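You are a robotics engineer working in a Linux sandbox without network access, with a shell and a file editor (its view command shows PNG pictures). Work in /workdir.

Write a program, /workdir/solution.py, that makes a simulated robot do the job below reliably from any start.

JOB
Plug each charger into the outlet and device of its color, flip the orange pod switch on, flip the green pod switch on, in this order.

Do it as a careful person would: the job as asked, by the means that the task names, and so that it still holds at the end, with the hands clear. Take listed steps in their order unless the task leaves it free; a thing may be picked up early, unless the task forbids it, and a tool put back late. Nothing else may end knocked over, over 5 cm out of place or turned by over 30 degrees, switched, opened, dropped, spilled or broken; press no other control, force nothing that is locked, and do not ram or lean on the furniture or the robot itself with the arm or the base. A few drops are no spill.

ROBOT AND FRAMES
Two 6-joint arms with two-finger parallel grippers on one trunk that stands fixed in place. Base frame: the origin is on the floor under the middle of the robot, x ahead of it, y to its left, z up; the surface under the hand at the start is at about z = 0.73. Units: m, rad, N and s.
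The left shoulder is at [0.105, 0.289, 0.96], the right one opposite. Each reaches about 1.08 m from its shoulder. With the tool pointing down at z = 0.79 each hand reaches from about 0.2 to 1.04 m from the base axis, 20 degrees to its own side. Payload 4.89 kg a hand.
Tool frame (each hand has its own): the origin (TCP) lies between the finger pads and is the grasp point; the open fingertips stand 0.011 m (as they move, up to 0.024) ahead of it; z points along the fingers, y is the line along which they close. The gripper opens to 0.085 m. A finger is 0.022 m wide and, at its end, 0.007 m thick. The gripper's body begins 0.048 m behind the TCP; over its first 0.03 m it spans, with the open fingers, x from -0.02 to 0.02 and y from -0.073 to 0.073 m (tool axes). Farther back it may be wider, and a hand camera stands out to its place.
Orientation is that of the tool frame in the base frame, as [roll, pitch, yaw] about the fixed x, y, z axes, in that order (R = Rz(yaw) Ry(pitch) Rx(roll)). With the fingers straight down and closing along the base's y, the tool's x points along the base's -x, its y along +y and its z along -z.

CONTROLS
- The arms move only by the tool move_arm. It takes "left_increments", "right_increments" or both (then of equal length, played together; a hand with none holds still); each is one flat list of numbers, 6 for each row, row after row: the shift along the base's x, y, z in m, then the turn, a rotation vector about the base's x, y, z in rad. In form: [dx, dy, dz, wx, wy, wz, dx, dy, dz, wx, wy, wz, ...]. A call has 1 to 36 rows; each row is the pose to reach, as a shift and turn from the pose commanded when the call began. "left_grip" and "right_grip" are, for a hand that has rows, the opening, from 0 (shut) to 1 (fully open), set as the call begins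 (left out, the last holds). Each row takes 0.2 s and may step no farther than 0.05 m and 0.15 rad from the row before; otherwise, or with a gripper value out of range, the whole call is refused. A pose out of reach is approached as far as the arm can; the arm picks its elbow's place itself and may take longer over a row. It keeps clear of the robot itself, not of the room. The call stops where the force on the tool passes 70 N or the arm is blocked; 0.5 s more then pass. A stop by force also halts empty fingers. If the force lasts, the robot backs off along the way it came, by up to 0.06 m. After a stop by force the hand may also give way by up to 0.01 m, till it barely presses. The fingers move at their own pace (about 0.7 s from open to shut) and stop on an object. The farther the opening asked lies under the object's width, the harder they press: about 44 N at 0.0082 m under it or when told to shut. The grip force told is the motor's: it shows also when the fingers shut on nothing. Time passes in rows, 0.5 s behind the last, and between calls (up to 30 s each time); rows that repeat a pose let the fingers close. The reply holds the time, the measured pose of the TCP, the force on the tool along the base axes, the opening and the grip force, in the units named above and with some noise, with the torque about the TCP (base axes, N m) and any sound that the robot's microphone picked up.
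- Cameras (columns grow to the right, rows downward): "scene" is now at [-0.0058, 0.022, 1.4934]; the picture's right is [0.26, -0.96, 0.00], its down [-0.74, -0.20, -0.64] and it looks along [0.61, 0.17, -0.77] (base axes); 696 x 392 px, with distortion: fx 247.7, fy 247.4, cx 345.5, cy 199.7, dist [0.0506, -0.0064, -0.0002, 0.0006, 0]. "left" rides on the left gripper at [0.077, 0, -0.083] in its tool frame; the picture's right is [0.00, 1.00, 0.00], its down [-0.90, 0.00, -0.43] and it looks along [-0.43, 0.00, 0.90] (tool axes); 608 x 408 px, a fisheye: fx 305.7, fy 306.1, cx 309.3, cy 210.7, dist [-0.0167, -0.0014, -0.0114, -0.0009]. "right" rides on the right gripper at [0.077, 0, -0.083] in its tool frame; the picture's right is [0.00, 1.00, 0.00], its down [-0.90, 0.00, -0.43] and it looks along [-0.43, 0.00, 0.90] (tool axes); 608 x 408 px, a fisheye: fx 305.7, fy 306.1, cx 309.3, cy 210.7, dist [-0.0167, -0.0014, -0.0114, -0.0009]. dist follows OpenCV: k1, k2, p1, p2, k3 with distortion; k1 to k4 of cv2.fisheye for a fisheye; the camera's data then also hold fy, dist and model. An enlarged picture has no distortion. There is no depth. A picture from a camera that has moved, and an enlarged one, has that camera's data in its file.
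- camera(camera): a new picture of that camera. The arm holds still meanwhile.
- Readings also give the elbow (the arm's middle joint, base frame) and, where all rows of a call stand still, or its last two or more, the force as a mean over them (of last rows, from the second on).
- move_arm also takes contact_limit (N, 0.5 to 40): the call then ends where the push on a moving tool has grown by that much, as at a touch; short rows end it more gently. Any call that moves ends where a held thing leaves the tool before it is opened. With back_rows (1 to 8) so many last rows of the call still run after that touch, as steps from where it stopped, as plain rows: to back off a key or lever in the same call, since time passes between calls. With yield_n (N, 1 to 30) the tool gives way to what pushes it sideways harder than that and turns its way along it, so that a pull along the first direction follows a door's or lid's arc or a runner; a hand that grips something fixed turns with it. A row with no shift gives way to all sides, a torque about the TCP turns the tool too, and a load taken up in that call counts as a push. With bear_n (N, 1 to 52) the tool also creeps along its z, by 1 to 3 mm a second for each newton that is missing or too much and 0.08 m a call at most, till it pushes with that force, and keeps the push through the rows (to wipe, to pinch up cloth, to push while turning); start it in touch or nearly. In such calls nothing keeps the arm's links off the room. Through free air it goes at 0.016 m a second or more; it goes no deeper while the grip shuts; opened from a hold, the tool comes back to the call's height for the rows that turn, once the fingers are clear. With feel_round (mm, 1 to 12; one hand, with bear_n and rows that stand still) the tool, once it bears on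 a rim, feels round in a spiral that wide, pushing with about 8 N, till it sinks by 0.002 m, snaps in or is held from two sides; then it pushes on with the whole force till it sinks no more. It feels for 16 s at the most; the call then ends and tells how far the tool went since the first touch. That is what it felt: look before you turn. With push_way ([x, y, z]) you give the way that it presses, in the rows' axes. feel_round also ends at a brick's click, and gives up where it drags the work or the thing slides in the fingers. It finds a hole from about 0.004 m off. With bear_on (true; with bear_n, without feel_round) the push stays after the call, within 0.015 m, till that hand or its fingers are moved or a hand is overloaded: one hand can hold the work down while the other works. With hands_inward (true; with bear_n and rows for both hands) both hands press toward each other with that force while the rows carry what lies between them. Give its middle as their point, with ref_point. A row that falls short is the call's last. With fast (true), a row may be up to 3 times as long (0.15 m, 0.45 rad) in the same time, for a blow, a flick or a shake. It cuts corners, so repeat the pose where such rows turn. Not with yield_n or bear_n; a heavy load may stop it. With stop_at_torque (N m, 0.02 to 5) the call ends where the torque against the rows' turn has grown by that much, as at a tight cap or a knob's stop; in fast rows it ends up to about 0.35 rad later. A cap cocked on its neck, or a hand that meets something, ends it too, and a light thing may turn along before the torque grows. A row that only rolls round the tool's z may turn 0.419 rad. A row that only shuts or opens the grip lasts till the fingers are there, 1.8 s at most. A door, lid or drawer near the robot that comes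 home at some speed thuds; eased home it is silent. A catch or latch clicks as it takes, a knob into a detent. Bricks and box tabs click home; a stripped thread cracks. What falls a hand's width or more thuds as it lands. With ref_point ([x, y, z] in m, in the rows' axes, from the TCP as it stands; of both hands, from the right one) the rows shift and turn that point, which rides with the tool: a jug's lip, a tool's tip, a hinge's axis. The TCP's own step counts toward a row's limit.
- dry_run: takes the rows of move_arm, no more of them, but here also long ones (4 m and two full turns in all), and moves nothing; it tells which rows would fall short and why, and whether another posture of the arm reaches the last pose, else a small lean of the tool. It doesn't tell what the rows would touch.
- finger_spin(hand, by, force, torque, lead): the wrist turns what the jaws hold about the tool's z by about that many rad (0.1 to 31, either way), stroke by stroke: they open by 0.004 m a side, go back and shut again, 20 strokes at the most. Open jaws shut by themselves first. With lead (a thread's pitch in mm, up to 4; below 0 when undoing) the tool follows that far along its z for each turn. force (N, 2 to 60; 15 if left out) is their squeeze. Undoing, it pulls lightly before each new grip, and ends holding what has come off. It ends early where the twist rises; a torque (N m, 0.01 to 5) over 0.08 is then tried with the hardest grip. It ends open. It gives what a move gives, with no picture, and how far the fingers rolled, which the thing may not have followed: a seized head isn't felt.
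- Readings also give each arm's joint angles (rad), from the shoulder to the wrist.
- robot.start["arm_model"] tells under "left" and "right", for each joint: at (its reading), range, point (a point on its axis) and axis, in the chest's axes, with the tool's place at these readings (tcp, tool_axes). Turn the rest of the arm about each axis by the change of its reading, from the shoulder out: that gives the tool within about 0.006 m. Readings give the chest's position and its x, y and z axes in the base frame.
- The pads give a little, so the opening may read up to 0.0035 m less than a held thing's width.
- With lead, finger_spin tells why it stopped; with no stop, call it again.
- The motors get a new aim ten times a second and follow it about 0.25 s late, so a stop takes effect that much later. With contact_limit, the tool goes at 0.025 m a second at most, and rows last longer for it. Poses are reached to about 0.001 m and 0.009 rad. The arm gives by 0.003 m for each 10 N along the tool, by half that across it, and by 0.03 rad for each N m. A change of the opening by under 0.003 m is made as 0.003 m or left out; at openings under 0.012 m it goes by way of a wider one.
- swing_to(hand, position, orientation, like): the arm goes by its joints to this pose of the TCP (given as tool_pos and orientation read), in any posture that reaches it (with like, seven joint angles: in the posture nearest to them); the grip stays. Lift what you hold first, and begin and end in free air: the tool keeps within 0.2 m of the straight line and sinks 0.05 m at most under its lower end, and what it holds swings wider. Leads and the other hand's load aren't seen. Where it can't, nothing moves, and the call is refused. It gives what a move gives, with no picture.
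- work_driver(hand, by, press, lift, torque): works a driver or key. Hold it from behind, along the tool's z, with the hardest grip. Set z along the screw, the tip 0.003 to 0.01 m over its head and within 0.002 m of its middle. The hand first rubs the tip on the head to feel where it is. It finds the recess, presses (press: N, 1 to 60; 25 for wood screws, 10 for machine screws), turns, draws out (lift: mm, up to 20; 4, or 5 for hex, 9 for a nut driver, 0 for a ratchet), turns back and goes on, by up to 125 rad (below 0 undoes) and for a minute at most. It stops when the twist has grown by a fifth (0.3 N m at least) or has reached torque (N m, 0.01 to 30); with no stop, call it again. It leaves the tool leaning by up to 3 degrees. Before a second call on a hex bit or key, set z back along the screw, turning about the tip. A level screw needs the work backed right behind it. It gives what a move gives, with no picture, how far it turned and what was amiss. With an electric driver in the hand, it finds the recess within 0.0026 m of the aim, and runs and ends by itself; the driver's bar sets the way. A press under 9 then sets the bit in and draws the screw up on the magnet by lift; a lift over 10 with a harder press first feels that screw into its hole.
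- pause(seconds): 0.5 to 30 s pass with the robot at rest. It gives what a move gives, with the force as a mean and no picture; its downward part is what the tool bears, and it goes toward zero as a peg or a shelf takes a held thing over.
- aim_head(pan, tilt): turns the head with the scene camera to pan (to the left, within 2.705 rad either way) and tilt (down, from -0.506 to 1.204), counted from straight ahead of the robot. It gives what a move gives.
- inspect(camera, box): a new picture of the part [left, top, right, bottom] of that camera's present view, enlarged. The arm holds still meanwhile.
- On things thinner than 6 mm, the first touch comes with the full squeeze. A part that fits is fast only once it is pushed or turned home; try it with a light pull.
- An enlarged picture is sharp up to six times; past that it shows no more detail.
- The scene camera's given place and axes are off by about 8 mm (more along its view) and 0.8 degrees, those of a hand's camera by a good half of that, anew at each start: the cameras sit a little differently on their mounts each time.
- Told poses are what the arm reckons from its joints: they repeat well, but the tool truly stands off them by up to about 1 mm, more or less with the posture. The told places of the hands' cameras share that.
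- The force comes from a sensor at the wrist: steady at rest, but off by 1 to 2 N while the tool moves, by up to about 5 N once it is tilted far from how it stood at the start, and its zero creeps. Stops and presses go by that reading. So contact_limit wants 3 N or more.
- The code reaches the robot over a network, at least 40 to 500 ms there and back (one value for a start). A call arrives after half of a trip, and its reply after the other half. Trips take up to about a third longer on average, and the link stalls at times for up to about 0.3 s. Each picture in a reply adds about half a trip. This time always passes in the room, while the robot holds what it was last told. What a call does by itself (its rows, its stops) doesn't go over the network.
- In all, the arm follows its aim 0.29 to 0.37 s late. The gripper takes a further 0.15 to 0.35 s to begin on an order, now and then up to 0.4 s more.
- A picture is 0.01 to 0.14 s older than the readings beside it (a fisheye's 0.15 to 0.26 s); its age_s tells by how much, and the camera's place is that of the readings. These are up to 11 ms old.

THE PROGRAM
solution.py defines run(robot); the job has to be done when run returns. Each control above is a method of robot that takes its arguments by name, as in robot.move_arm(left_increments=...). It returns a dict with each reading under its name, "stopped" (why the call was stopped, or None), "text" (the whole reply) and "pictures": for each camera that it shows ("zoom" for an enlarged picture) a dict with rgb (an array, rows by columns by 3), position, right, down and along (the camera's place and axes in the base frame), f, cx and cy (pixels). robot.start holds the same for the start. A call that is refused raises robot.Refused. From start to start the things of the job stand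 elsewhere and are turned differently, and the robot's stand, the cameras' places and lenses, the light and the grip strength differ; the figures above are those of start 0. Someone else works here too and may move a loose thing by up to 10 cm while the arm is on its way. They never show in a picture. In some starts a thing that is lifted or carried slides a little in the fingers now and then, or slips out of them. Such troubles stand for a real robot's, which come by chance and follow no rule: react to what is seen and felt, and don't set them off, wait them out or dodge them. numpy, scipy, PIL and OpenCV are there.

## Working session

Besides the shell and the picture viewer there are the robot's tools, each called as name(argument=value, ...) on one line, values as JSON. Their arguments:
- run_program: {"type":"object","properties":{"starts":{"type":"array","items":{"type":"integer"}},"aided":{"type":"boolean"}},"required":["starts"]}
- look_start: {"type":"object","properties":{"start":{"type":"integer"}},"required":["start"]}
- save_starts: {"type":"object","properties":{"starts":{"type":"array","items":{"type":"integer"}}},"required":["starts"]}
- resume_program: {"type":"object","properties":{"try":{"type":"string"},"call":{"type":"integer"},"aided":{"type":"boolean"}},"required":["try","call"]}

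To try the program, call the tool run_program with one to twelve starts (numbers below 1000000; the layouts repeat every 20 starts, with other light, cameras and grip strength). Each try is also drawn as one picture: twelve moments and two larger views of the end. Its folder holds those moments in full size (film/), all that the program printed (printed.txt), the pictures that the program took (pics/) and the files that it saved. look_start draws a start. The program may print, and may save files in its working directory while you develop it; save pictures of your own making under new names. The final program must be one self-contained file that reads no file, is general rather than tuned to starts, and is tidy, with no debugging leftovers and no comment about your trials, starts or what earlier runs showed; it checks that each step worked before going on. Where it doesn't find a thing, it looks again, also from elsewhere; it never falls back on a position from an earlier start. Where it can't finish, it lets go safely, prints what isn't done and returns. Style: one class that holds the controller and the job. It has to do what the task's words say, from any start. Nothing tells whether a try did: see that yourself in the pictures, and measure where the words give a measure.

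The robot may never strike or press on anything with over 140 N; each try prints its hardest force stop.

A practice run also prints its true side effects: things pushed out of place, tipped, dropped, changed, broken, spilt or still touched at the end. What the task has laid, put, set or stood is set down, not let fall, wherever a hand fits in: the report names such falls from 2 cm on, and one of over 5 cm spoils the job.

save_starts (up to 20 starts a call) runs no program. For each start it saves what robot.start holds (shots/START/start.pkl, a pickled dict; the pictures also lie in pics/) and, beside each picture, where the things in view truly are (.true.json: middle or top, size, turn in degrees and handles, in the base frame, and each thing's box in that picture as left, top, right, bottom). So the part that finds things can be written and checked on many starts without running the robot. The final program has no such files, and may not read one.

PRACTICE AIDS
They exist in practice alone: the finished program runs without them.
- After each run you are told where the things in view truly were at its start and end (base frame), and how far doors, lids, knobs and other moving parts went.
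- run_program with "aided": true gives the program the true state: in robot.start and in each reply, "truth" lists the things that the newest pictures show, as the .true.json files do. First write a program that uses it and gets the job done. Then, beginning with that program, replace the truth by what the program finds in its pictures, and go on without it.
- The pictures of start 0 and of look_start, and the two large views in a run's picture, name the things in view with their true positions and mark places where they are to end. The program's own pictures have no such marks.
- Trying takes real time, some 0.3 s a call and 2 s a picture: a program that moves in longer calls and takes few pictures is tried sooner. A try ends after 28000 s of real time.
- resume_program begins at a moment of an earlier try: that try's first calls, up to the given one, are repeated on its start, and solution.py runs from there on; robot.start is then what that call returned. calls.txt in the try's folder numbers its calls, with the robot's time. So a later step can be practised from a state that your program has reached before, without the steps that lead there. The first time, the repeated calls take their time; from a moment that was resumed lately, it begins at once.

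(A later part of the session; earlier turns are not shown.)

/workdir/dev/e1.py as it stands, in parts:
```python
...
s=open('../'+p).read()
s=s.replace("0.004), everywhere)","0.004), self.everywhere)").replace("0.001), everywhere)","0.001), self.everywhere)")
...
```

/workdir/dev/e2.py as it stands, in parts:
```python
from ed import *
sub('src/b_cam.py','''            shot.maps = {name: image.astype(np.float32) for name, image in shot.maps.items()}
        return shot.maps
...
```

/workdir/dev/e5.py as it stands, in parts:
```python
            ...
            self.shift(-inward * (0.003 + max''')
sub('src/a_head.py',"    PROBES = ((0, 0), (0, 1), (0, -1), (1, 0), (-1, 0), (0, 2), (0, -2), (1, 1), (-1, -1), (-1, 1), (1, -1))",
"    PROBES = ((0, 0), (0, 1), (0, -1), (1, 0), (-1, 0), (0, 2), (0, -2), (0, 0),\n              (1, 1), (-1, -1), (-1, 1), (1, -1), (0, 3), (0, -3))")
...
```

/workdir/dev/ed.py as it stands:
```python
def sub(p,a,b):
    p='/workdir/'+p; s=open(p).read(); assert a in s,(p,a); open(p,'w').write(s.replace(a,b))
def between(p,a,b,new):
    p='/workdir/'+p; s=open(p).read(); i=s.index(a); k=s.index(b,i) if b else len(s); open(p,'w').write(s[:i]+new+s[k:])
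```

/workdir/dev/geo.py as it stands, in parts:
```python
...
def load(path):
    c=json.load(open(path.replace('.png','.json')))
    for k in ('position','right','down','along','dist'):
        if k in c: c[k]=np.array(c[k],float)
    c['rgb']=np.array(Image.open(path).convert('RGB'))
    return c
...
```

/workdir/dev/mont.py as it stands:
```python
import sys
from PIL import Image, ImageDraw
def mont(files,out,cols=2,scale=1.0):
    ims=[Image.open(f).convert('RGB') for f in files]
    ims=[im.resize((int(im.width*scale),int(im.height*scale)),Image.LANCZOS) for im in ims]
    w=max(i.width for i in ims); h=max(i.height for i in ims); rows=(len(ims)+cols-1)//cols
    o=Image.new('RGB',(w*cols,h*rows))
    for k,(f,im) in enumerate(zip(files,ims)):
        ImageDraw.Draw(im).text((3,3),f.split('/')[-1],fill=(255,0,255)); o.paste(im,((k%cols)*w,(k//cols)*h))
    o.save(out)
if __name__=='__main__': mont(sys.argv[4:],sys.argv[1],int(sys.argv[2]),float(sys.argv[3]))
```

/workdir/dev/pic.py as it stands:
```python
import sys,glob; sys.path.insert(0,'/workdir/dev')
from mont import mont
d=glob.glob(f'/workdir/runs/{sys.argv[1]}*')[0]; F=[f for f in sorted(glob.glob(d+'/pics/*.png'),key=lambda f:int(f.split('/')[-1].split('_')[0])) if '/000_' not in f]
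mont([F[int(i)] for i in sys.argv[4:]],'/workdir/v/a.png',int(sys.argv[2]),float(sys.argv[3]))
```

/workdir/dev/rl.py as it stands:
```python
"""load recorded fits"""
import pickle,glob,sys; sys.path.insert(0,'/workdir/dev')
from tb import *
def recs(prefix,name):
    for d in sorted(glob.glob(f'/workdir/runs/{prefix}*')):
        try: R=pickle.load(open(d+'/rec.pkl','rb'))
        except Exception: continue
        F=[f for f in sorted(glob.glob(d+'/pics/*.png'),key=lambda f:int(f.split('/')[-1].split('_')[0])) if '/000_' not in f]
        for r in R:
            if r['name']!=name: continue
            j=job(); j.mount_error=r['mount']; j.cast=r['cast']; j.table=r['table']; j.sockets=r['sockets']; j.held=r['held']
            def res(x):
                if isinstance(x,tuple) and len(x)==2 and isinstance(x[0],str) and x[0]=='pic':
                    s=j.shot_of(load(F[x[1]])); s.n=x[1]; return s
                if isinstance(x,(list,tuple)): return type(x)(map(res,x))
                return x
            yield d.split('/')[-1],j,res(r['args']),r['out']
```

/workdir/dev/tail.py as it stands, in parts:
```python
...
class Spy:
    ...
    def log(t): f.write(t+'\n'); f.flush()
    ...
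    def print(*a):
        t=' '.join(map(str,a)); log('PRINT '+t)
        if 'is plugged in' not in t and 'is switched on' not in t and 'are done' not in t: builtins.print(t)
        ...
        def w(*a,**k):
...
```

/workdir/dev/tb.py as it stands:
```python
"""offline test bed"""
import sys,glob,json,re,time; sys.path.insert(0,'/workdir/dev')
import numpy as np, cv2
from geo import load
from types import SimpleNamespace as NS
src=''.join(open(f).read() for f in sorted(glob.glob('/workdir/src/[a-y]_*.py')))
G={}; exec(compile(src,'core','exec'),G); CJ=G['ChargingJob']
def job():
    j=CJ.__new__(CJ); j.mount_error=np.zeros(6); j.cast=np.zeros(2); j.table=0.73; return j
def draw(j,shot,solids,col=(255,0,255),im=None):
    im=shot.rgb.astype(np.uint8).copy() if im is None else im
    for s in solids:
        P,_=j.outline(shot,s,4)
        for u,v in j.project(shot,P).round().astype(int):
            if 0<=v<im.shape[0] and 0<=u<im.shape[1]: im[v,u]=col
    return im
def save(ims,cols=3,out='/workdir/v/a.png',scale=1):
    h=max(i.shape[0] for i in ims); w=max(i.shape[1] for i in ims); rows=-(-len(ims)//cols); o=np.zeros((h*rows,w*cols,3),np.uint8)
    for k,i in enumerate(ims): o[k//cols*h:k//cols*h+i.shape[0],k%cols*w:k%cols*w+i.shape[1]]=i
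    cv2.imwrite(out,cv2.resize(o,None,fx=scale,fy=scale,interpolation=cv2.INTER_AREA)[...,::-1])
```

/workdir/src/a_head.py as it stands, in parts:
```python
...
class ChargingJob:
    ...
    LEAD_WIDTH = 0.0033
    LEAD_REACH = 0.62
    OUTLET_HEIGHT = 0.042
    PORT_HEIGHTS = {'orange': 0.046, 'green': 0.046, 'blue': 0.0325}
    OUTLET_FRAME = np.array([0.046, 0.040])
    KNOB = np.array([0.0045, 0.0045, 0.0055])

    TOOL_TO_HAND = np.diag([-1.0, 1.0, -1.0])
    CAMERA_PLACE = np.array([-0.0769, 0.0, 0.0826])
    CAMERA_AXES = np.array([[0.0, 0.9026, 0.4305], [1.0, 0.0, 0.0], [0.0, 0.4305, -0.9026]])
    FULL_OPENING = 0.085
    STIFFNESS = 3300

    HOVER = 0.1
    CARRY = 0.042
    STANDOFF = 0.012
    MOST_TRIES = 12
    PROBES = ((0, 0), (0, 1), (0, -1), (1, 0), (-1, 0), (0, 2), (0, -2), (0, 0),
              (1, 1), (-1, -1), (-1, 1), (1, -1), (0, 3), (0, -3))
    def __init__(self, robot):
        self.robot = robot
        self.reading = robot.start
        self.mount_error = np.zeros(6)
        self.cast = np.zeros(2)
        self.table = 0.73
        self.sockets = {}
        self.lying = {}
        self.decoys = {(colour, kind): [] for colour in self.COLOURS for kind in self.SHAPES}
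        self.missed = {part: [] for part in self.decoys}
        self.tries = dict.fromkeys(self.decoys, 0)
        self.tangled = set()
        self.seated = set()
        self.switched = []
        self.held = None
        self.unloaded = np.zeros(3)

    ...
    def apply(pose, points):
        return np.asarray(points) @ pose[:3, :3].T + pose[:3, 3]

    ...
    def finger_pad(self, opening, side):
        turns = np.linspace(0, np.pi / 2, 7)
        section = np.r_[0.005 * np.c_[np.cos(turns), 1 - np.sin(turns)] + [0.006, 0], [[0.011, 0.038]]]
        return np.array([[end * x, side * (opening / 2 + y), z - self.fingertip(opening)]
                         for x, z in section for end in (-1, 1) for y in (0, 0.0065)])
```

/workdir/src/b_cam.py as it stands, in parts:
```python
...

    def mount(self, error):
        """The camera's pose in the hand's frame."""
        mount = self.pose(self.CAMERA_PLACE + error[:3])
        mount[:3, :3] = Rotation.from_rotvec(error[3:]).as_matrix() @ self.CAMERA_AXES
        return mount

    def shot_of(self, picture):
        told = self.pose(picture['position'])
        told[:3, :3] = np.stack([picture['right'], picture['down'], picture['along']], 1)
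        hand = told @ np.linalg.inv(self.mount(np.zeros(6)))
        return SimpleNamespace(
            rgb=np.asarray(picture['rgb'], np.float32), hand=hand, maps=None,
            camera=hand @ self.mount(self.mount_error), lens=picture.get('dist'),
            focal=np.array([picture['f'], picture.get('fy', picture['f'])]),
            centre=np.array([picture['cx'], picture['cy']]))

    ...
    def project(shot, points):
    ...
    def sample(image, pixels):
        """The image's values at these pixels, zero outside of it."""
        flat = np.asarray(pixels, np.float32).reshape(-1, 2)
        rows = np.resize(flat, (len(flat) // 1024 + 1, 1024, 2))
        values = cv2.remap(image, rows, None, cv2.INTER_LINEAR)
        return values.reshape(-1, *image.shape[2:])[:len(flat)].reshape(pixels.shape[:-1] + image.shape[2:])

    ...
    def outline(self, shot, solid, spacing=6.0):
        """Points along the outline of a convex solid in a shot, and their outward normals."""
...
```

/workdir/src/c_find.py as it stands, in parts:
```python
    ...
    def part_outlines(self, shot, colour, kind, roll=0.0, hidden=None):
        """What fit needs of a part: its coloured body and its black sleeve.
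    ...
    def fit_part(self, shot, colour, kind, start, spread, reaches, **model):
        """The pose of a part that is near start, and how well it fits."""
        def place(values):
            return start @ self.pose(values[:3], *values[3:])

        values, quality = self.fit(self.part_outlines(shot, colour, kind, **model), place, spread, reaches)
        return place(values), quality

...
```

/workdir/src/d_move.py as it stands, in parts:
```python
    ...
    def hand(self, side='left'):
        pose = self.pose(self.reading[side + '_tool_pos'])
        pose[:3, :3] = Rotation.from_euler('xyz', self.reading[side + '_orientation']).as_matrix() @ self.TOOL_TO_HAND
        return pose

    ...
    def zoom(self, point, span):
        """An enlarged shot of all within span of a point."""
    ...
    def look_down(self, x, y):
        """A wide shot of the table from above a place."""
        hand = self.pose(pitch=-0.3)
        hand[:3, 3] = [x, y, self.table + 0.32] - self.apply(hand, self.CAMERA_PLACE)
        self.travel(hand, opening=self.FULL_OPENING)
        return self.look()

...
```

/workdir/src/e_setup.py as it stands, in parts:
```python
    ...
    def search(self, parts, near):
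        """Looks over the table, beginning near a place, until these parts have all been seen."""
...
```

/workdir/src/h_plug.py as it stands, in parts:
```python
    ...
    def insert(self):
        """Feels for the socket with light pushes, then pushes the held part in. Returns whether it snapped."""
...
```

```bash
cd /workdir; python3 dev/lg.py 021_start171 | grep -E "fit_part|fit_lying|< take|> insert|< insert|PRINT|heard" | cut -c1-175 | sed -n '8,100p' | grep -v TEST; python3 dev/pic.py 021_start171 4 0.6 0 1 8 9
```

```text
139 fit_lying pic28 green charger {pose=<[618.3 541.5 744.3] ypr[114.1 0.0 0.0]> quality=0.9688 on_side=False} T[617 545 747] y24.0 t90
143 fit_lying pic29 green charger {pose=<[617.4 543.7 744.3] ypr[114.1 0.0 0.0]> quality=0.9615 on_side=False} T[617 545 747] y24.0 t90
159 fit_lying pic30 orange charger {pose=<[669.0 468.7 744.3] ypr[69.2 0.0 0.0]> quality=1 on_side=False} T[669 470 747] y-21.0 t90
175 fit_lying pic31 orange charger {pose=<[639.7 469.7 744.3] ypr[69.6 0.0 0.0]> quality=1 on_side=False} T[640 471 747] y-20.0 t90
184 < take None grip=<[3.1 0.3 -11.0] ypr[0.0 0.0 -0.5]>}
187 fit_part pic32 orange charger (<[640.1 470.3 745.9] ypr[69.6 0.0 -0.1]> 1) T[640 471 749] y-20.0 t90
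188 fit_part pic32 orange charger (<[640.1 470.3 745.9] ypr[69.6 -0.3 -0.1]> 0.9833) T[640 471 749] y-20.0 t90
189 fit_part pic32 orange charger (<[640.0 470.1 746.3] ypr[69.6 0.7 -0.0]> 0.9919) T[640 471 749] y-20.0 t90
196 fit_part pic33 orange charger (<[652.8 534.3 783.3] ypr[0.6 0.3 -0.2]> 0.9917) T[653 535 786] y-89.0 t91
200 > insert ()
216   #132 t220 d[2.3 -0.0 -0.0 0.0 0.0 0.0]  p[0.6936 0.5346 0.7799] o[3.134 0.003 3.138] F[-27.9 -0.5 7.7] w0.0299  [heard: snap]
226 < insert True 
232 fit_part pic34 orange charger (<[696.5 534.7 769.1] ypr[0.1 -0.1 0.1]> 1) T[698 535 771] y-90.0 t91
234 PRINT orange charger is plugged in
238 fit_lying pic35 green charger {pose=<[597.1 603.9 744.3] ypr[114.1 0.0 0.0]> quality=0.9615 on_side=False} T[597 605 747] y24.0 t90
247 < take None grip=<[3.1 -0.2 -10.8] ypr[0.1 0.0 -0.0]>}
250 fit_part pic36 green charger (<[596.3 605.1 745.4] ypr[114.1 -0.7 -0.1]> 0.9833) T[596 605 749] y24.0 t90
251 fit_part pic36 green charger (<[596.2 605.3 745.2] ypr[114.1 -1.5 -0.2]> 0.8908) T[596 605 749] y24.0 t90
252 fit_part pic36 green charger (<[596.3 604.9 745.7] ypr[114.1 -0.2 -0.1]> 0.9752) T[596 605 749] y24.0 t90
261 fit_part pic37 green charger (<[652.4 449.5 783.9] ypr[0.0 0.0 -0.0]> 0.9576) T[652 450 787] y-90.0 t90
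265 > insert ()
283   #169 t280 d[2.2 -0.0 -0.0 0.0 0.0 0.0]  p[0.6943 0.4497 0.7798] o[3.14 -0.014 -3.14] F[-26.2 -0.6 7.0] w0.0299  [heard: snap]
291 < insert True 
297 fit_part pic38 green charger (<[696.9 449.9 769.1] ypr[0.1 -0.1 -0.1]> 0.9111) T[698 450 772] y-90.0 t90
299 PRINT green charger is plugged in
303 fit_lying pic39 blue charger {pose=<[496.1 452.2 744.3] ypr[-61.1 0.0 0.0]> quality=0.783 on_side=False} T[495 453 747] y29.0 t90
306 fit_lying pic40 blue charger {pose=<[495.9 449.6 744.3] ypr[118.6 0.0 0.0]> quality=0.9375 on_side=False} T[495 453 747] y29.0 t90
324 fit_lying pic41 blue charger {pose=<[499.1 451.9 744.3] ypr[74.8 0.0 0.0]> quality=0.9609 on_side=False} T[499 453 747] y-15.0 t90
333 < take None grip=<[3.3 0.2 -10.5] ypr[-0.1 0.1 -0.1]>}
336 fit_part pic42 blue charger (<[499.6 452.9 745.9] ypr[74.8 -0.3 0.0]> 0.9917) T[500 453 749] y-15.0 t90
337 fit_part pic42 blue charger (<[499.6 452.9 745.7] ypr[74.8 -1.6 -0.0]> 0.9316) T[500 453 749] y-15.0 t90
338 fit_part pic42 blue charger (<[499.5 452.8 746.1] ypr[74.8 0.3 0.1]> 1) T[500 453 749] y-15.0 t90
346 fit_part pic43 blue charger (<[652.6 365.0 783.9] ypr[-0.0 -0.1 -0.2]> 0.9068) T[653 365 786] y-90.0 t90
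350 > insert ()
355 PRINT blue charger: it slipped out of the fingers; trying again
361 fit_lying pic44 blue charger {pose=<[670.0 361.0 744.3] ypr[-173.5 0.0 0.0]> quality=0.8333 on_side=False} T[671 361 747] y-84.0 t90
379 fit_lying pic45 blue charger {pose=<[644.4 355.3 744.3] ypr[104.3 0.0 0.0]> quality=0.9531 on_side=False} T[644 359 747] y14.0 t90
383 fit_lying pic46 blue charger {pose=<[643.9 357.7 744.3] ypr[104.3 0.0 0.0]> quality=0.9615 on_side=False} T[644 359 747] y14.0 t90
392 < take None grip=<[2.8 -0.0 -10.1] ypr[-0.1 -0.1 -0.3]>}
395 fit_part pic47 blue charger (<[643.6 358.9 745.6] ypr[104.3 -0.5 -0.0]> 0.9916) T[644 359 749] y14.0 t90
396 fit_part pic47 blue charger (<[643.6 359.0 745.5] ypr[104.3 -1.1 -0.1]> 0.9658) T[644 359 749] y14.0 t90
397 fit_part pic47 blue charger (<[643.6 358.7 745.9] ypr[104.3 0.2 0.0]> 0.9752) T[644 359 749] y14.0 t90
404 fit_part pic48 blue charger (<[652.8 364.9 783.4] ypr[0.3 -0.0 -0.1]> 0.9322) T[653 365 786] y-89.0 t90
408 > insert ()
429   #250 t433 d[2.4 -0.0 -0.0 0.0 0.0 0.0]  p[0.6947 0.3645 0.7786] o[3.138 -0.014 -3.136] F[-36.8 1.1 11.2] w0.0299  [heard: snap]
439 < insert True 
445 fit_part pic49 blue charger (<[696.6 364.5 769.2] ypr[0.3 -0.1 0.0]> 0.8791) T[697 365 771] y-90.0 t92
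447 PRINT blue charger is plugged in
454 fit_lying pic51 orange plug {pose=<[631.1 91.8 733.3] ypr[-74.2 0.0 0.0]> quality=1 on_side=False} T[631 94 736] y-164.0 t90
455 fit_lying pic51 green plug {pose=<[592.3 107.3 733.3] ypr[-80.5 0.0 0.0]> quality=0.9841 on_side=False} T[592 109 736] y-170.0 t90
464 < take None grip=<[1.3 0.5 -21.4] ypr[-0.0 -0.0 -0.1]>}
467 fit_part pic52 orange plug (<[631.1 89.0 731.6] ypr[-74.1 -0.2 -0.0]> 0.6842) T[630 94 737] y-164.0 t90
468 fit_part pic52 orange plug (<[631.0 89.3 731.6] ypr[-74.1 -4.3 -0.0]> 0.7368) T[630 94 737] y-164.0 t90
475 fit_part pic53 orange plug (<[670.2 185.4 772.4] ypr[-0.3 -0.3 -0.4]> 0.6389) T[667 186 778] y-91.0 t86
476 fit_part pic53 orange plug (<[670.2 185.2 772.3] ypr[-0.2 -2.4 -0.4]> 0.4444) T[667 186 778] y-91.0 t86
477 fit_part pic53 orange plug (<[667.2 185.5 777.1] ypr[-0.3 5.4 -0.4]> 0.8718) T[667 186 778] y-91.0 t86
479 PRINT orange plug: it has slid in the fingers; trying again
492 fit_lying pic54 orange plug {pose=<[669.0 184.3 733.3] ypr[-3.0 0.0 0.0]> quality=1 on_side=False} T[668 185 736] y-93.0 t89
501 < take None grip=<[4.3 -0.0 -21.2] ypr[0.1 0.0 -0.1]>}
504 fit_part pic55 orange plug (<[672.3 184.0 732.4] ypr[-2.9 -0.2 0.0]> 0.7105) T[668 184 738] y-93.0 t89
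512 fit_part pic56 orange plug (<[669.2 186.1 772.6] ypr[0.1 -0.5 0.0]> 0.6216) T[665 186 778] y-90.0 t89
513 fit_part pic56 orange plug (<[669.0 185.9 772.5] ypr[0.2 -3.8 0.0]> 0.5676) T[665 186 778] y-90.0 t89
514 fit_part pic56 orange plug (<[665.3 186.1 777.5] ypr[0.1 2.9 0.0]> 0.8462) T[665 186 778] y-90.0 t89
518 > insert ()
571   #340 t567 d[2.3 0.0 0.0 0.0 0.0 0.0]  p[0.7029 0.1866 0.7937] o[-3.14 0.04 3.136] F[-9.4 0.9 2.1] w0.0121  [heard: snap]
578 < insert True 
584 fit_part pic57 orange plug (<[707.4 186.1 773.7] ypr[-0.7 -0.0 0.1]> 1) T[706 187 776] y-90.0 t92
586 PRINT orange plug is plugged in
590 fit_lying pic58 green plug {pose=<[592.3 106.5 733.3] ypr[-80.1 0.0 0.0]> quality=0.9831 on_side=False} T[592 108 736] y-170.0 t90
599 < take None grip=<[4.2 -0.2 -21.2] ypr[-0.1 0.0 0.3]>}
602 fit_part pic59 green plug (<[592.6 103.3 732.6] ypr[-80.2 -0.1 -0.0]> 0.8421) T[592 108 738] y-170.0 t90
609 fit_part pic60 green plug (<[670.2 106.7 772.0] ypr[-0.4 0.2 -0.1]> 0.5526) T[666 107 777] y-91.0 t90
610 fit_part pic60 green plug (<[669.7 106.7 772.0] ypr[-0.4 -4.8 -0.1]> 0.5946) T[666 107 777] y-91.0 t90
611 fit_part pic60 green plug (<[666.5 106.9 776.4] ypr[-0.4 1.8 -0.1]> 1) T[666 107 777] y-91.0 t90
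617 PRINT green plug: it slipped out of the fingers; trying again
623 fit_lying pic61 green plug {pose=<[666.9 100.1 735.5] ypr[-32.7 0.0 0.0]> quality=0.881 on_side=False} T[666 100 736] y-124.0 t90
626 fit_lying pic62 green plug {pose=<[667.3 99.2 733.3] ypr[-33.6 0.0 0.0]> quality=0.8793 on_side=False} T[666 100 736] y-124.0 t90
635 < take None grip=<[3.9 -0.7 -21.1] ypr[0.0 -0.0 0.1]>}
638 fit_part pic63 green plug (<[670.0 97.6 730.7] ypr[-33.6 -0.2 -0.0]> 0.8378) T[667 101 736] y-124.0 t90
646 fit_part pic64 green plug (<[670.4 105.8 772.8] ypr[-0.1 -0.3 -0.0]> 0.6757) T[666 106 778] y-90.0 t90
647 fit_part pic64 green plug (<[669.9 105.6 772.8] ypr[-0.1 -5.1 -0.0]> 0.6486) T[666 106 778] y-90.0 t90
648 fit_part pic64 green plug (<[666.4 105.9 777.6] ypr[-0.1 2.0 -0.0]> 1) T[666 106 778] y-90.0 t90
652 > insert ()
714   #435 t708 d[2.4 0.0 0.0 0.0 0.0 0.0]  p[0.7032 0.1063 0.7942] o[-3.141 0.025 -3.14] F[-9.9 2.0 3.3] w0.0121  [heard: snap]
722 < insert True 
728 fit_part pic65 green plug (<[707.8 106.2 773.7] ypr[-0.1 -0.0 0.0]> 0.9211) T[706 107 776] y-90.0 t92
730 PRINT green plug is plugged in
734 fit_lying pic66 blue plug {pose=<[503.7 11.8 733.3] ypr[-73.9 0.0 0.0]> quality=0.9839 on_side=False} T[503 13 736] y-164.0 t90
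737 fit_lying pic67 blue plug {pose=<[503.7 11.6 733.3] ypr[-73.8 0.0 0.0]> quality=0.9831 on_side=False} T[503 13 736] y-164.0 t90
746 < take None grip=<[4.3 -0.4 -21.2] ypr[0.0 0.1 -0.1]>}
749 fit_part pic68 blue plug (<[504.6 8.8 732.2] ypr[-73.8 -0.2 -0.0]> 0.8421) T[504 13 738] y-164.0 t90
```

View /workdir/v/a.png

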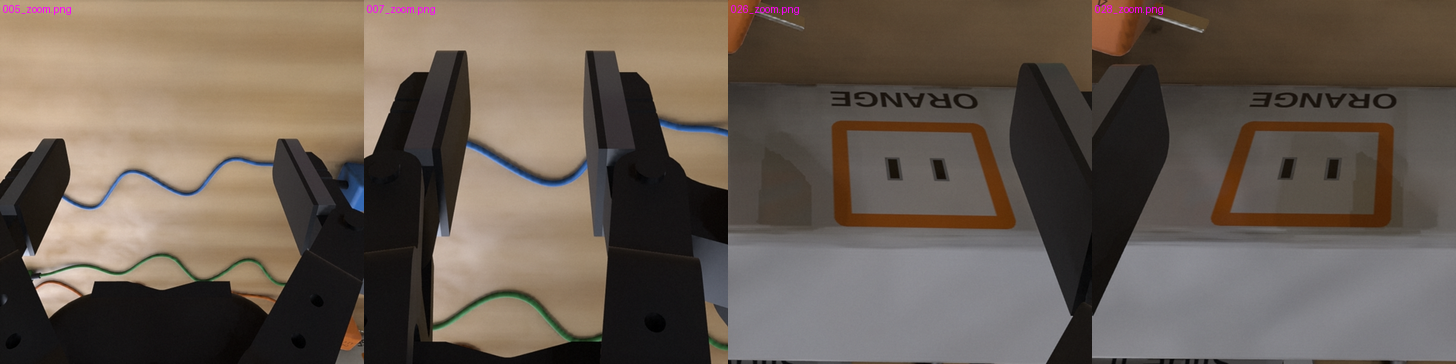

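```bash
cd /workdir; cat > dev/t_cal.py <<'E'
import sys; sys.path.insert(0,'/workdir/dev')
from rl import *
import numpy as np,re,cv2
rows=[]
for d in sorted(glob.glob('/workdir/runs/01[5-9]_start*')+glob.glob('/workdir/runs/02*')):
    try: L=open(d+'/log.txt').read()
    except: continue
    m=re.findall(r'= fit_fingers \(\(pic\d+ pic\d+\) \(([\d.]+) ([\d.]+)\)\) -> \((\[.*?\]) ([\d.]+)\)',L); t=re.search(r' table ([\d.]+)',L)
    if not(m and t): continue
    rows.append([float(t.group(1))*1000-730,float(m[-1][0])*1e3-85,float(m[-1][1])*1e3-28,*(np.array(eval(m[-1][2]))*1e3)])
A=np.array(rows); print(A.std(0).round(2),A.mean(0).round(2)); print(np.corrcoef(A.T)[0].round(2))
X=np.c_[A[:,1:],np.ones(len(A))]; w=np.linalg.lstsq(X,A[:,0],rcond=None)[0]; print(w.round(2),(A[:,0]-X@w).std())
for d,j,args,out in recs('021_start171','fit_fingers'):
    ims=[]
    for shot,op in zip(*args):
        im=shot.rgb.clip(0,255).astype(np.uint8).copy()
        view=SimpleNamespace(**{**vars(shot),'camera':j.mount(out[0])})
        for side in(-1,1):
            P,n=j.outline(view,j.finger_pad(op,side))
            for p in j.project(view,P): cv2.circle(im,tuple(np.round(p).astype(int)),1,(255,0,0),-1)
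        ims.append(im)
    cv2.imwrite('/workdir/v/a.png',np.hstack(ims)[...,::-1])
E
sed -i 's/^import numpy as np,re,cv2/import numpy as np,re,cv2\nfrom types import SimpleNamespace/' dev/t_cal.py; python3 dev/t_cal.py
```

```text
[0.68 0.1  0.31 3.1  3.01 4.72 4.18 2.14 3.8 ] [ 0.39  0.19  0.2   0.2   0.52  1.48 -0.3   0.69  0.93]
[ 1.    0.43  0.05  0.04 -0.05 -0.24 -0.03  0.36  0.02]
[ 2.92 -0.18  0.01  0.   -0.01  0.    0.13  0.   -0.22] 0.5450065469877698
```

View /workdir/v/a.png

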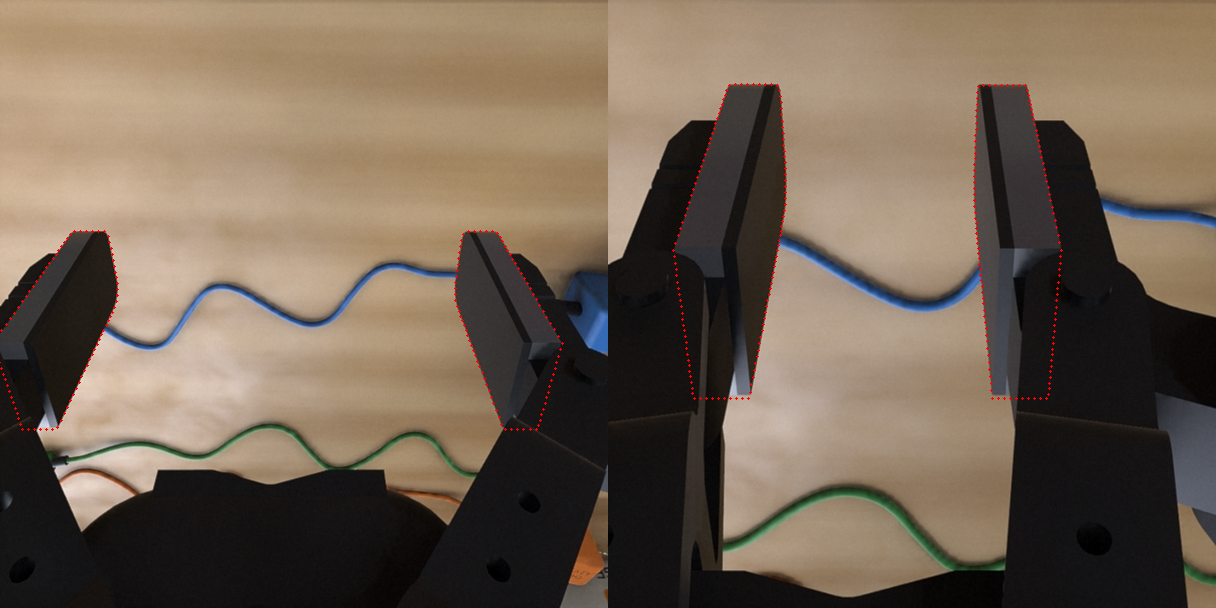

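```bash
cd /workdir; cat > dev/t_z.py <<'E'
import sys; sys.path.insert(0,'/workdir/dev')
from rl import *
import numpy as np,re,pickle
S=[]
for pre in ('015','016','018','019','020','021'):
  last=None; logs={}
  for d,j,args,out in recs(pre,'fit_part'):
    shot,colour,kind,start,spread,reaches=args
    if len(reaches)!=6 or j.held is None: continue
    if last==(d,shot.n): S[-1]['final']=out; continue
    last=(d,shot.n)
    L=logs.setdefault(d,open(f'/workdir/runs/{d}/log.txt').read())
    line=re.search(rf'inspect pic{shot.n} (.*)',L).group(1)
    m=re.search(rf"\[{colour}{'P' if kind=='plug' else 'C'} \[(.*?)\] y(\S+) t(\d+)",line)
    if not m: continue
    shot.maps=None; shot.rgb=shot.rgb.astype(np.uint8)
    S.append(dict(d=d,shot=shot,colour=colour,kind=kind,start=start,final=out,T=np.array(eval(m.group(1)))/1e3,table=j.table,cast=j.cast,high=shot.hand[2,3]>0.78))
pickle.dump(S,open('/tmp/grips.pkl','wb')); print(len(S))
for kind in('charger','plug'):
  for high in(False,True):
    e=np.array([(s['final'][0][2,3]-s['T'][2]-(s['table']-0.73))*1e3 for s in S if s['kind']==kind and s['high']==high])
    print(kind,high,len(e),e.mean().round(2),e.std().round(2),np.percentile(e,[0,2,10,50,90,98,100]).round(1))
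E
python3 dev/t_z.py
```

```text
Traceback (most recent call last):
  File "/workdir/dev/t_z.py", line 8, in <module>
    shot,colour,kind,start,spread,reaches=args
    ^^^^^^^^^^^^^^^^^^^^^^^^^^^^^^^^^^^^^
ValueError: too many values to unpack (expected 6)
```

```bash
cd /workdir; sed -i 's/shot,colour,kind,start,spread,reaches=args/if len(args)!=6: continue\n    shot,colour,kind,start,spread,reaches=args/' dev/t_z.py; python3 dev/t_z.py
```

```text
536
charger False 140 -0.35 0.37 [-1.7 -1.1 -0.8 -0.3  0.1  0.4  0.4]
charger True 131 -0.1 1.02 [-1.1 -1.  -0.8 -0.2  0.5  0.8 10.3]
plug False 134 -0.03 0.6 [-3.1 -2.7 -0.3  0.1  0.4  0.6  0.7]
plug True 131 0.57 0.62 [-2.3 -0.5  0.   0.5  1.2  2.1  2.3]
```

```bash
cd /workdir; cat > dev/t_z2.py <<'E'
import sys; sys.path.insert(0,'/workdir/dev')
from rl import *
import numpy as np,pickle,cv2
from multiprocessing import Pool
S=pickle.load(open('/tmp/grips.pkl','rb'))
def work(i):
    s=S[i]; j=job(); j.cast=s['cast']; j.table=s['table']; shot=s['shot']; shot.rgb=shot.rgb.astype(np.float32)
    out=[]
    e0=j.edges
    def edges(image,pixels,normals,reach):
        off,peak=e0(image,pixels,normals,reach)
        if reach>8: return off,peak
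        steps=np.arange(-7,8.0)
        lines=(pixels+off[:,None]*normals)[:,None]+steps[:,None]*normals[:,None]
        along=normals[:,None,::-1]*[1,-1]
        prof=np.mean([j.sample(shot.rgb,lines+k*along) for k in range(-2,3)],0)
        g=np.linalg.norm(np.gradient(cv2.GaussianBlur(prof,(0,1),1.0),axis=1),axis=-1)
        best=np.argmax(g[:,2:-2],1)+2
        b,p,a=(g[np.arange(len(best)),best+k] for k in(-1,0,1))
        return off+steps[best]+np.clip((b-a)/np.minimum(2*(b-2*p+a),-1e-9),-1,1),peak
    for mode in(0,1):
        j.edges=edges if mode else e0
        pose,q=j.fit_part(shot,s['colour'],s['kind'],s['final'][0],[0.007,0.0005,0.005,0.005,0.2,0.005],(15,8,8,4,4),hidden='flanks')
        out+=[(pose[2,3]-s['T'][2]-(s['table']-0.73))*1e3,q,np.degrees(-pose[2,0])]
    return out
with Pool(8) as p: R=np.array(p.map(work,range(len(S))))
for kind in('charger','plug'):
  for high in(False,True):
    k=[i for i,s in enumerate(S) if s['kind']==kind and s['high']==high]
    for m in(0,3):
      e=R[k,m]; print(kind,high,m//3,np.percentile(e,[0,2,10,50,90,98,100]).round(1),'q',np.percentile(R[k,m+1],[0,10,50]).round(2),'pitch',np.percentile(R[k,m+2],[2,10,50,90,98]).round(1))
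for i,s in enumerate(S):
    if '171' in s['d'] and s['kind']=='plug': print(s['shot'].n,s['high'],R[i].round(1))
E
nproc; python3 dev/t_z2.py
```

```text
2
Still running in the background as job /tmp/bash_jobs.1000/2f1874e17c69 (pid 6016).
```

```bash
top -bn1 | head -15; free -m
```

```text
top - 08:59:44 up  4:43,  0 users,  load average: 11.33, 10.05, 6.10
Tasks: 90 total, 9 running, 81 sleep, 0 d-sleep, 0 stopped, 0 zombie
%Cpu(s): 92.9 us,  7.1 sy,  0.0 ni,  0.0 id,  0.0 wa,  0.0 hi,  0.0 si,  0.0 st 
MiB Mem :   3984.7 total,    504.0 free,   3535.4 used,    138.5 buff/cache     
MiB Swap:      0.0 total,      0.0 free,      0.0 used.    449.3 avail Mem 

  PID USER      PR  NI    VIRT    RES    SHR S  %CPU  %MEM     TIME+ COMMAND
 6049 agent     20   0 1485288 927148  15488 R  47.7  22.7   0:37.81 python3.13
 6068 agent     20   0 1238320 686148  17804 R  28.6  16.8   0:00.08 python3.13
 6045 agent     20   0 1546516 996576  15476 R  23.8  24.4   0:44.95 python3.13
 6026 agent     20   0 1796812   1.3g  15460 R  19.1  32.8   1:11.28 python3.13
 6043 agent     20   0 1667832   1.1g  15472 R  19.1  28.1   0:48.02 python3.13
 6047 agent     20   0 1484204 926700  14684 R  19.1  22.7   0:44.26 python3.13
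 6058 agent     20   0 1298436 758540  14752 R  19.1  18.6   0:15.27 python3.13
 6053 agent     20   0 1360720 825152  15296 R  14.3  20.2   0:20.14 python3.13
               total        used        free      shared  buff/cache   available
Mem:            3984        3551         487          13         138         433
Swap:              0           0           0
```

```bash
kill -- -$(cat /tmp/bash_jobs.1000/2f1874e17c69/pid); sleep 2; cd /workdir; sed -i -e 's/with Pool(8) as p: R=np.array(p.map(work,range(len(S))))/with Pool(2) as p: R=np.array(p.map(work,range(len(S))))/' -e "s/shot=s\['shot'\]; shot.rgb/shot=copy.copy(s['shot']); shot.rgb/" -e 's/import numpy as np,pickle,cv2/import numpy as np,pickle,cv2,copy\ncv2.setNumThreads(0)/' dev/t_z2.py; time OMP_NUM_THREADS=1 OPENBLAS_NUM_THREADS=1 timeout 500 python3 dev/t_z2.py
```

```text
real	8m20.053s
user	0m12.523s
sys	0m25.273s
```

```bash
pkill -f dev/t_z2.py; cd /workdir; ls -la /tmp/grips.pkl; free -m | head -2; sed -i -e 's/with Pool(2) as p: R=np.array(p.map(work,range(len(S))))/import time; t0=time.time(); work(0); print(time.time()-t0,flush=True); R=np.array(list(map(work,range(len(S)))))/' dev/t_z2.py; time OMP_NUM_THREADS=1 OPENBLAS_NUM_THREADS=1 timeout 400 python3 dev/t_z2.py
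```

```text
-rw-r--r-- 1 agent agent 594952413 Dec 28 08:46 /tmp/grips.pkl
               total        used        free      shared  buff/cache   available
Mem:            3984         285        3798          13          49        3699
0.11489748954772949bash:  6134 Killed                     OMP_NUM_THREADS=1 OPENBLAS_NUM_THREADS=1 timeout 400 python3 dev/t_z2.py

real	4m15.207s
user	0m13.390s
sys	1m46.429s
```

```bash
cd /workdir; sed -i -e 's/^    return out$/    shot.maps=shot.rgb=None\n    return out/' dev/t_z2.py; grep -n "copy.copy" dev/t_z2.py | cut -c1-150; time OMP_NUM_THREADS=1 OPENBLAS_NUM_THREADS=1 timeout 400 python3 dev/t_z2.py
```

```text
8:    s=S[i]; j=job(); j.cast=s['cast']; j.table=s['table']; shot=copy.copy(s['shot']); shot.rgb=shot.rgb.astype(np.float32)
0.11883044242858887
charger False 0 [-1.3 -1.2 -0.9 -0.4  0.1  0.4  0.7] q [0.77 0.87 0.98] pitch [-1.  -0.7 -0.1  0.4  1.1]
charger False 1 [-0.8 -0.6 -0.3  0.1  0.5  0.8  1.2] q [0.74 0.88 0.97] pitch [-0.1  0.2  0.6  0.9  1.2]
charger True 0 [-1.2 -1.  -0.8 -0.2  0.4  0.8  7.3] q [0.31 0.9  0.98] pitch [-2.5 -1.1 -0.2  0.6  1.3]
charger True 1 [-0.8 -0.7 -0.4  0.2  0.8  1.1  7.5] q [0.31 0.93 0.98] pitch [-2.3 -0.3  0.5  0.9  1.6]
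plug False 0 [-0.8 -0.6 -0.3  0.4  1.3  1.8  2.1] q [0.75 0.95 0.97] pitch [-0.9 -0.5  0.5  1.5  2. ]
plug False 1 [-0.6 -0.5 -0.2  0.5  1.4  1.9  2. ] q [0.75 0.92 0.97] pitch [-0.9 -0.4  0.4  1.3  1.9]
plug True 0 [1.  1.4 1.8 2.4 3.  3.3 3.3] q [0.71 0.8  0.9 ] pitch [-0.1  1.1  2.2  2.9  4.4]
plug True 1 [1.3 1.5 1.7 2.3 2.9 3.2 3.2] q [0.76 0.9  0.95] pitch [0.4 1.5 2.5 3.  4.3]
52 False [1.8 1.  1.9 2.  1.  1.7]
53 True [3.3 0.8 7.1 3.1 1.  7.4]
55 False [0.4 1.  1.2 0.4 1.  0.9]
56 True [3.2 0.9 4.2 3.2 1.  4.5]
59 False [0.5 1.  0.  0.8 1.  0.4]
60 True [3.3 1.  3.3 3.2 1.  3.6]
63 False [-0.8  1.  -1.4 -0.4  0.9 -1.1]
64 True [3.  1.  2.9 3.  1.  3.3]
68 False [-0.6  1.  -0.8 -0.2  0.9 -0.3]
69 True [1.9 0.9 4.6 1.9 0.8 4.7]
real	0m42.375s
user	0m39.666s
sys	0m2.011s
```

```bash
cd /workdir; cat > dev/t_z3.py <<'E'
import sys; sys.path.insert(0,'/workdir/dev')
from rl import *
import numpy as np,pickle,cv2,copy
S=[s for s in pickle.load(open('/tmp/grips.pkl','rb')) if '171' in s['d'] and s['shot'].n in (55,56,59)]
ims=[]
for s in S:
    j=job(); j.cast=s['cast']; j.table=s['table']; shot=s['shot']; im=shot.rgb.copy(); shot.rgb=shot.rgb.astype(np.float32)
    for pose,col in((s['start'],(255,255,0)),(s['final'][0],(255,0,255))):
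        for _,image,solid,keep in j.part_outlines(shot,s['colour'],s['kind'],hidden='flanks'):
            P,n=j.outline(shot,j.apply(pose,solid)); k=keep(j.apply(np.linalg.inv(pose),P),n)
            for p in j.project(shot,P[k]): cv2.circle(im,tuple(np.round(p).astype(int)),1,col,-1)
    ims.append(im[:,110:500])
    for n in range(1,7):
        pose,q=j.fit_part(shot,s['colour'],s['kind'],s['start'],[0.0028,0.0005,0.0008,0.005,0.02,0.005],(60,40,25,15,8,4)[:n],hidden='flanks')
        print(shot.n,n,(j.apply(np.linalg.inv(s['start']),pose[:3,3])*1e3).round(1),round(q,2))
cv2.imwrite('/workdir/v/a.png',cv2.resize(np.hstack(ims)[...,::-1],None,fx=1.3,fy=1.3))
E
python3 dev/t_z3.py
```

```text
55 1 [ 1.9 -0.   0.1] 0.49
55 2 [ 1.6 -0.1  0.3] 0.63
55 3 [ 1.6 -0.1  0.3] 0.81
55 4 [ 1.6 -0.1  0.4] 0.81
55 5 [ 1.6 -0.   0.4] 0.71
55 6 [ 1.6 -0.   0.4] 0.71
56 1 [ 0.  -0.   0.1] 0.59
56 2 [-0.1 -0.   0.1] 0.65
56 3 [-0.2 -0.   0.2] 0.65
56 4 [-0.2  0.   0.2] 0.65
56 5 [-0.3  0.1  0.3] 0.65
56 6 [-0.2  0.1  0.3] 0.62
59 1 [ 1.5 -0.   0.2] 0.32
59 2 [ 1.6 -0.   0.2] 0.68
59 3 [1.6 0.  0.3] 0.84
59 4 [1.6 0.  0.3] 0.84
59 5 [1.5 0.  0.4] 0.84
59 6 [1.6 0.  0.4] 0.84
```

View /workdir/v/a.png

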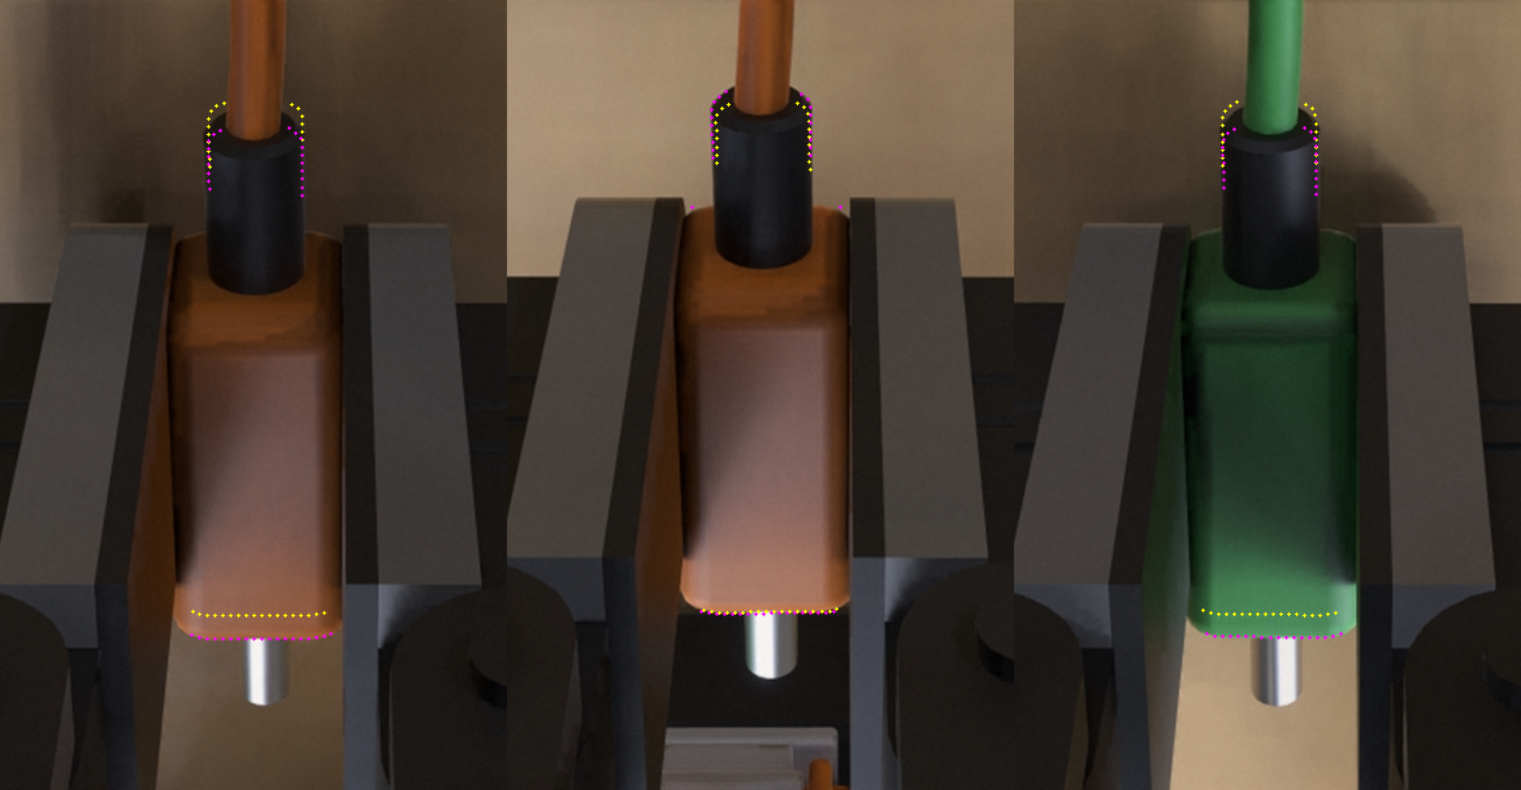

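```bash
cd /workdir; python3 - <<'E'
import pickle,numpy as np,json,glob,re
from scipy.spatial.transform import Rotation as R
def mount(pos,ori,pic):
    H=R.from_euler('xyz',ori).as_matrix()@np.diag([-1,1,-1.])
    return (H.T@(np.array(pic['position'])-pos)*1e3).round(1),(H.T@np.array(pic['along'])).round(4)
for s in range(0,20,2):
    d=pickle.load(open(f'shots/{s}/start.pkl','rb'))
    print(s,*mount(np.array(d['left_tool_pos']),d['left_orientation'],d['pictures']['left']))
for run in sorted(glob.glob('runs/02*')+glob.glob('runs/017_start101')+glob.glob('runs/018_start103')):
    L=open(run+'/log.txt').read().splitlines()
    i=[k for k,l in enumerate(L) if 'inspect pic0' in l][0]
    m=re.search(r' p(\[.*?\]) o(\[.*?\])',L[i-1])
    f=sorted(glob.glob(run+'/pics/*zoom.json'))[0]; pic=json.load(open(f))
    print(run[5:],*mount(np.array(eval(m.group(1))),eval(m.group(2)),pic),re.search(r' table ([\d.]+)',L[-1]).group(1))
E
```

```text
0 [-76.7  -0.2  82.6] [ 4.316e-01  1.000e-04 -9.021e-01]
2 [-76.4  -0.1  82.7] [ 4.310e-01  2.000e-04 -9.023e-01]
4 [-76.8  -0.   82.7] [ 4.302e-01 -8.000e-04 -9.027e-01]
6 [-77.    0.2  82.7] [ 4.292e-01 -4.000e-04 -9.032e-01]
8 [-76.6   0.3  82.8] [ 4.299e-01 -1.000e-04 -9.029e-01]
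10 [-77.    0.2  82.6] [ 0.4318 -0.0014 -0.902 ]
12 [-76.8   0.4  82.5] [ 0.4313  0.0012 -0.9023]
14 [-76.6   0.4  82.8] [ 4.305e-01 -1.000e-04 -9.026e-01]
16 [-76.5   0.4  82.6] [ 4.324e-01 -5.000e-04 -9.017e-01]
18 [-76.9   0.1  82.8] [ 4.306e-01  1.000e-04 -9.025e-01]
017_start101 [-76.7  -0.2  82.6] [ 4.299e-01  9.000e-04 -9.030e-01] 0.7320
018_start103 [-76.9   0.2  82.5] [ 4.309e-01 -1.000e-04 -9.025e-01] 0.7316
020_start141 [-78.    0.2  82.2] [ 0.4296 -0.003  -0.9031] 0.7307
020_start142 [-77.1   0.3  82.4] [ 4.294e-01 -8.000e-04 -9.031e-01] 0.7296
020_start143 [-76.8  -0.3  82.6] [ 4.288e-01  6.000e-04 -9.034e-01] 0.7304
020_start144 [-76.7   0.1  82.5] [ 4.312e-01 -6.000e-04 -9.022e-01] 0.7302
020_start145 [-76.7   0.4  82.5] [ 0.4303 -0.002  -0.9027] 0.7304
020_start148 [-77.   -0.3  82.6] [ 4.281e-01 -7.000e-04 -9.037e-01] 0.7304
020_start150 [-77.3   0.3  82.5] [ 0.4307 -0.0028 -0.9026] 0.7305
020_start152 [-76.8   0.1  82.6] [ 0.4305 -0.0019 -0.9025] 0.7306
020_start155 [-77.4   0.1  82.3] [ 4.303e-01  6.000e-04 -9.026e-01] 0.7303
020_start157 [-76.9  -0.1  83. ] [ 4.293e-01  9.000e-04 -9.032e-01] 0.7307
021_start160 [-76.7   0.6  82.7] [ 4.306e-01 -8.000e-04 -9.025e-01] 0.7303
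021_start166 [-76.8   0.   82.9] [ 0.4308 -0.0022 -0.9025] 0.7305
021_start167 [-76.5  -0.5  82.9] [ 0.4309 -0.0016 -0.9024] 0.7307
021_start169 [-77.   -0.2  83. ] [ 4.285e-01  8.000e-04 -9.036e-01] 0.7303
021_start171 [-75.6  -0.1  79.5] [ 4.305e-01  2.000e-04 -9.025e-01] 0.7273
021_start173 [-76.6   0.   82.6] [ 4.306e-01 -8.000e-04 -9.026e-01] 0.7305
```

```bash
cd /workdir/dev; cat tb.py; python3 - <<'E'
from ed import *
sub('src/a_head.py',"""    CAMERA_PLACE = np.array([-0.0769, 0.0, 0.0826])
    CAMERA_AXES = np.array([[0.0, 0.9026, 0.4305], [1.0, 0.0, 0.0], [0.0, 0.4305, -0.9026]])
""","")
sub('src/a_head.py',"""        self.mount_error = np.zeros(6)
""","""        self.told_mount = np.linalg.inv(self.hand()) @ self.told_pose(robot.start['pictures']['left'])
        self.mount_error = np.zeros(6)
""")
between('src/b_cam.py',"    def mount(self, error):","        return SimpleNamespace(\n            rgb",'''    def told_pose(self, picture):
        pose = self.pose(picture['position'])
        pose[:3, :3] = Rotation.from_matrix(np.c_[picture['right'], picture['down'], picture['along']]).as_matrix()
        return pose

    def mount(self, error):
        """The camera's pose in the hand's frame, if it is off its told place and axes by this error."""
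        mount = self.pose(self.told_mount[:3, 3] + error[:3])
        mount[:3, :3] = Rotation.from_rotvec(error[3:]).as_matrix() @ self.told_mount[:3, :3]
        return mount

    def shot_of(self, picture):
        hand = self.told_pose(picture) @ np.linalg.inv(self.told_mount)
''')
sub('src/d_move.py',"self.apply(hand, self.CAMERA_PLACE)","self.apply(hand, self.told_mount[:3, 3])")
E
grep -n CAMERA_ ../src/*.py; head -c 700 ../runs/021_start171/pics/005_zoom.json
```

```text
"""offline test bed"""
import sys,glob,json,re,time; sys.path.insert(0,'/workdir/dev')
import numpy as np, cv2
from geo import load
from types import SimpleNamespace as NS
src=''.join(open(f).read() for f in sorted(glob.glob('/workdir/src/[a-y]_*.py')))
G={}; exec(compile(src,'core','exec'),G); CJ=G['ChargingJob']
def job():
    j=CJ.__new__(CJ); j.mount_error=np.zeros(6); j.cast=np.zeros(2); j.table=0.73; return j
def draw(j,shot,solids,col=(255,0,255),im=None):
    im=shot.rgb.astype(np.uint8).copy() if im is None else im
    for s in solids:
        P,_=j.outline(shot,s,4)
        for u,v in j.project(shot,P).round().astype(int):
            if 0<=v<im.shape[0] and 0<=u<im.shape[1]: im[v,u]=col
    return im
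def save(ims,cols=3,out='/workdir/v/a.png',scale=1):
    h=max(i.shape[0] for i in ims); w=max(i.shape[1] for i in ims); rows=-(-len(ims)//cols); o=np.zeros((h*rows,w*cols,3),np.uint8)
    for k,i in enumerate(ims): o[k//cols*h:k//cols*h+i.shape[0],k%cols*w:k%cols*w+i.shape[1]]=i
    cv2.imwrite(out,cv2.resize(o,None,fx=scale,fy=scale,interpolation=cv2.INTER_AREA)[...,::-1])
{"position": [0.254, 0.2801, 0.9494], "right": [-0.0002, 1.0, -0.0002], "down": [0.9025, 0.0003, 0.4305], "along": [0.4305, -0.0001, -0.9025], "f": 524.7, "cx": 305.9, "cy": 157.9, "age_s": 0.196}
```

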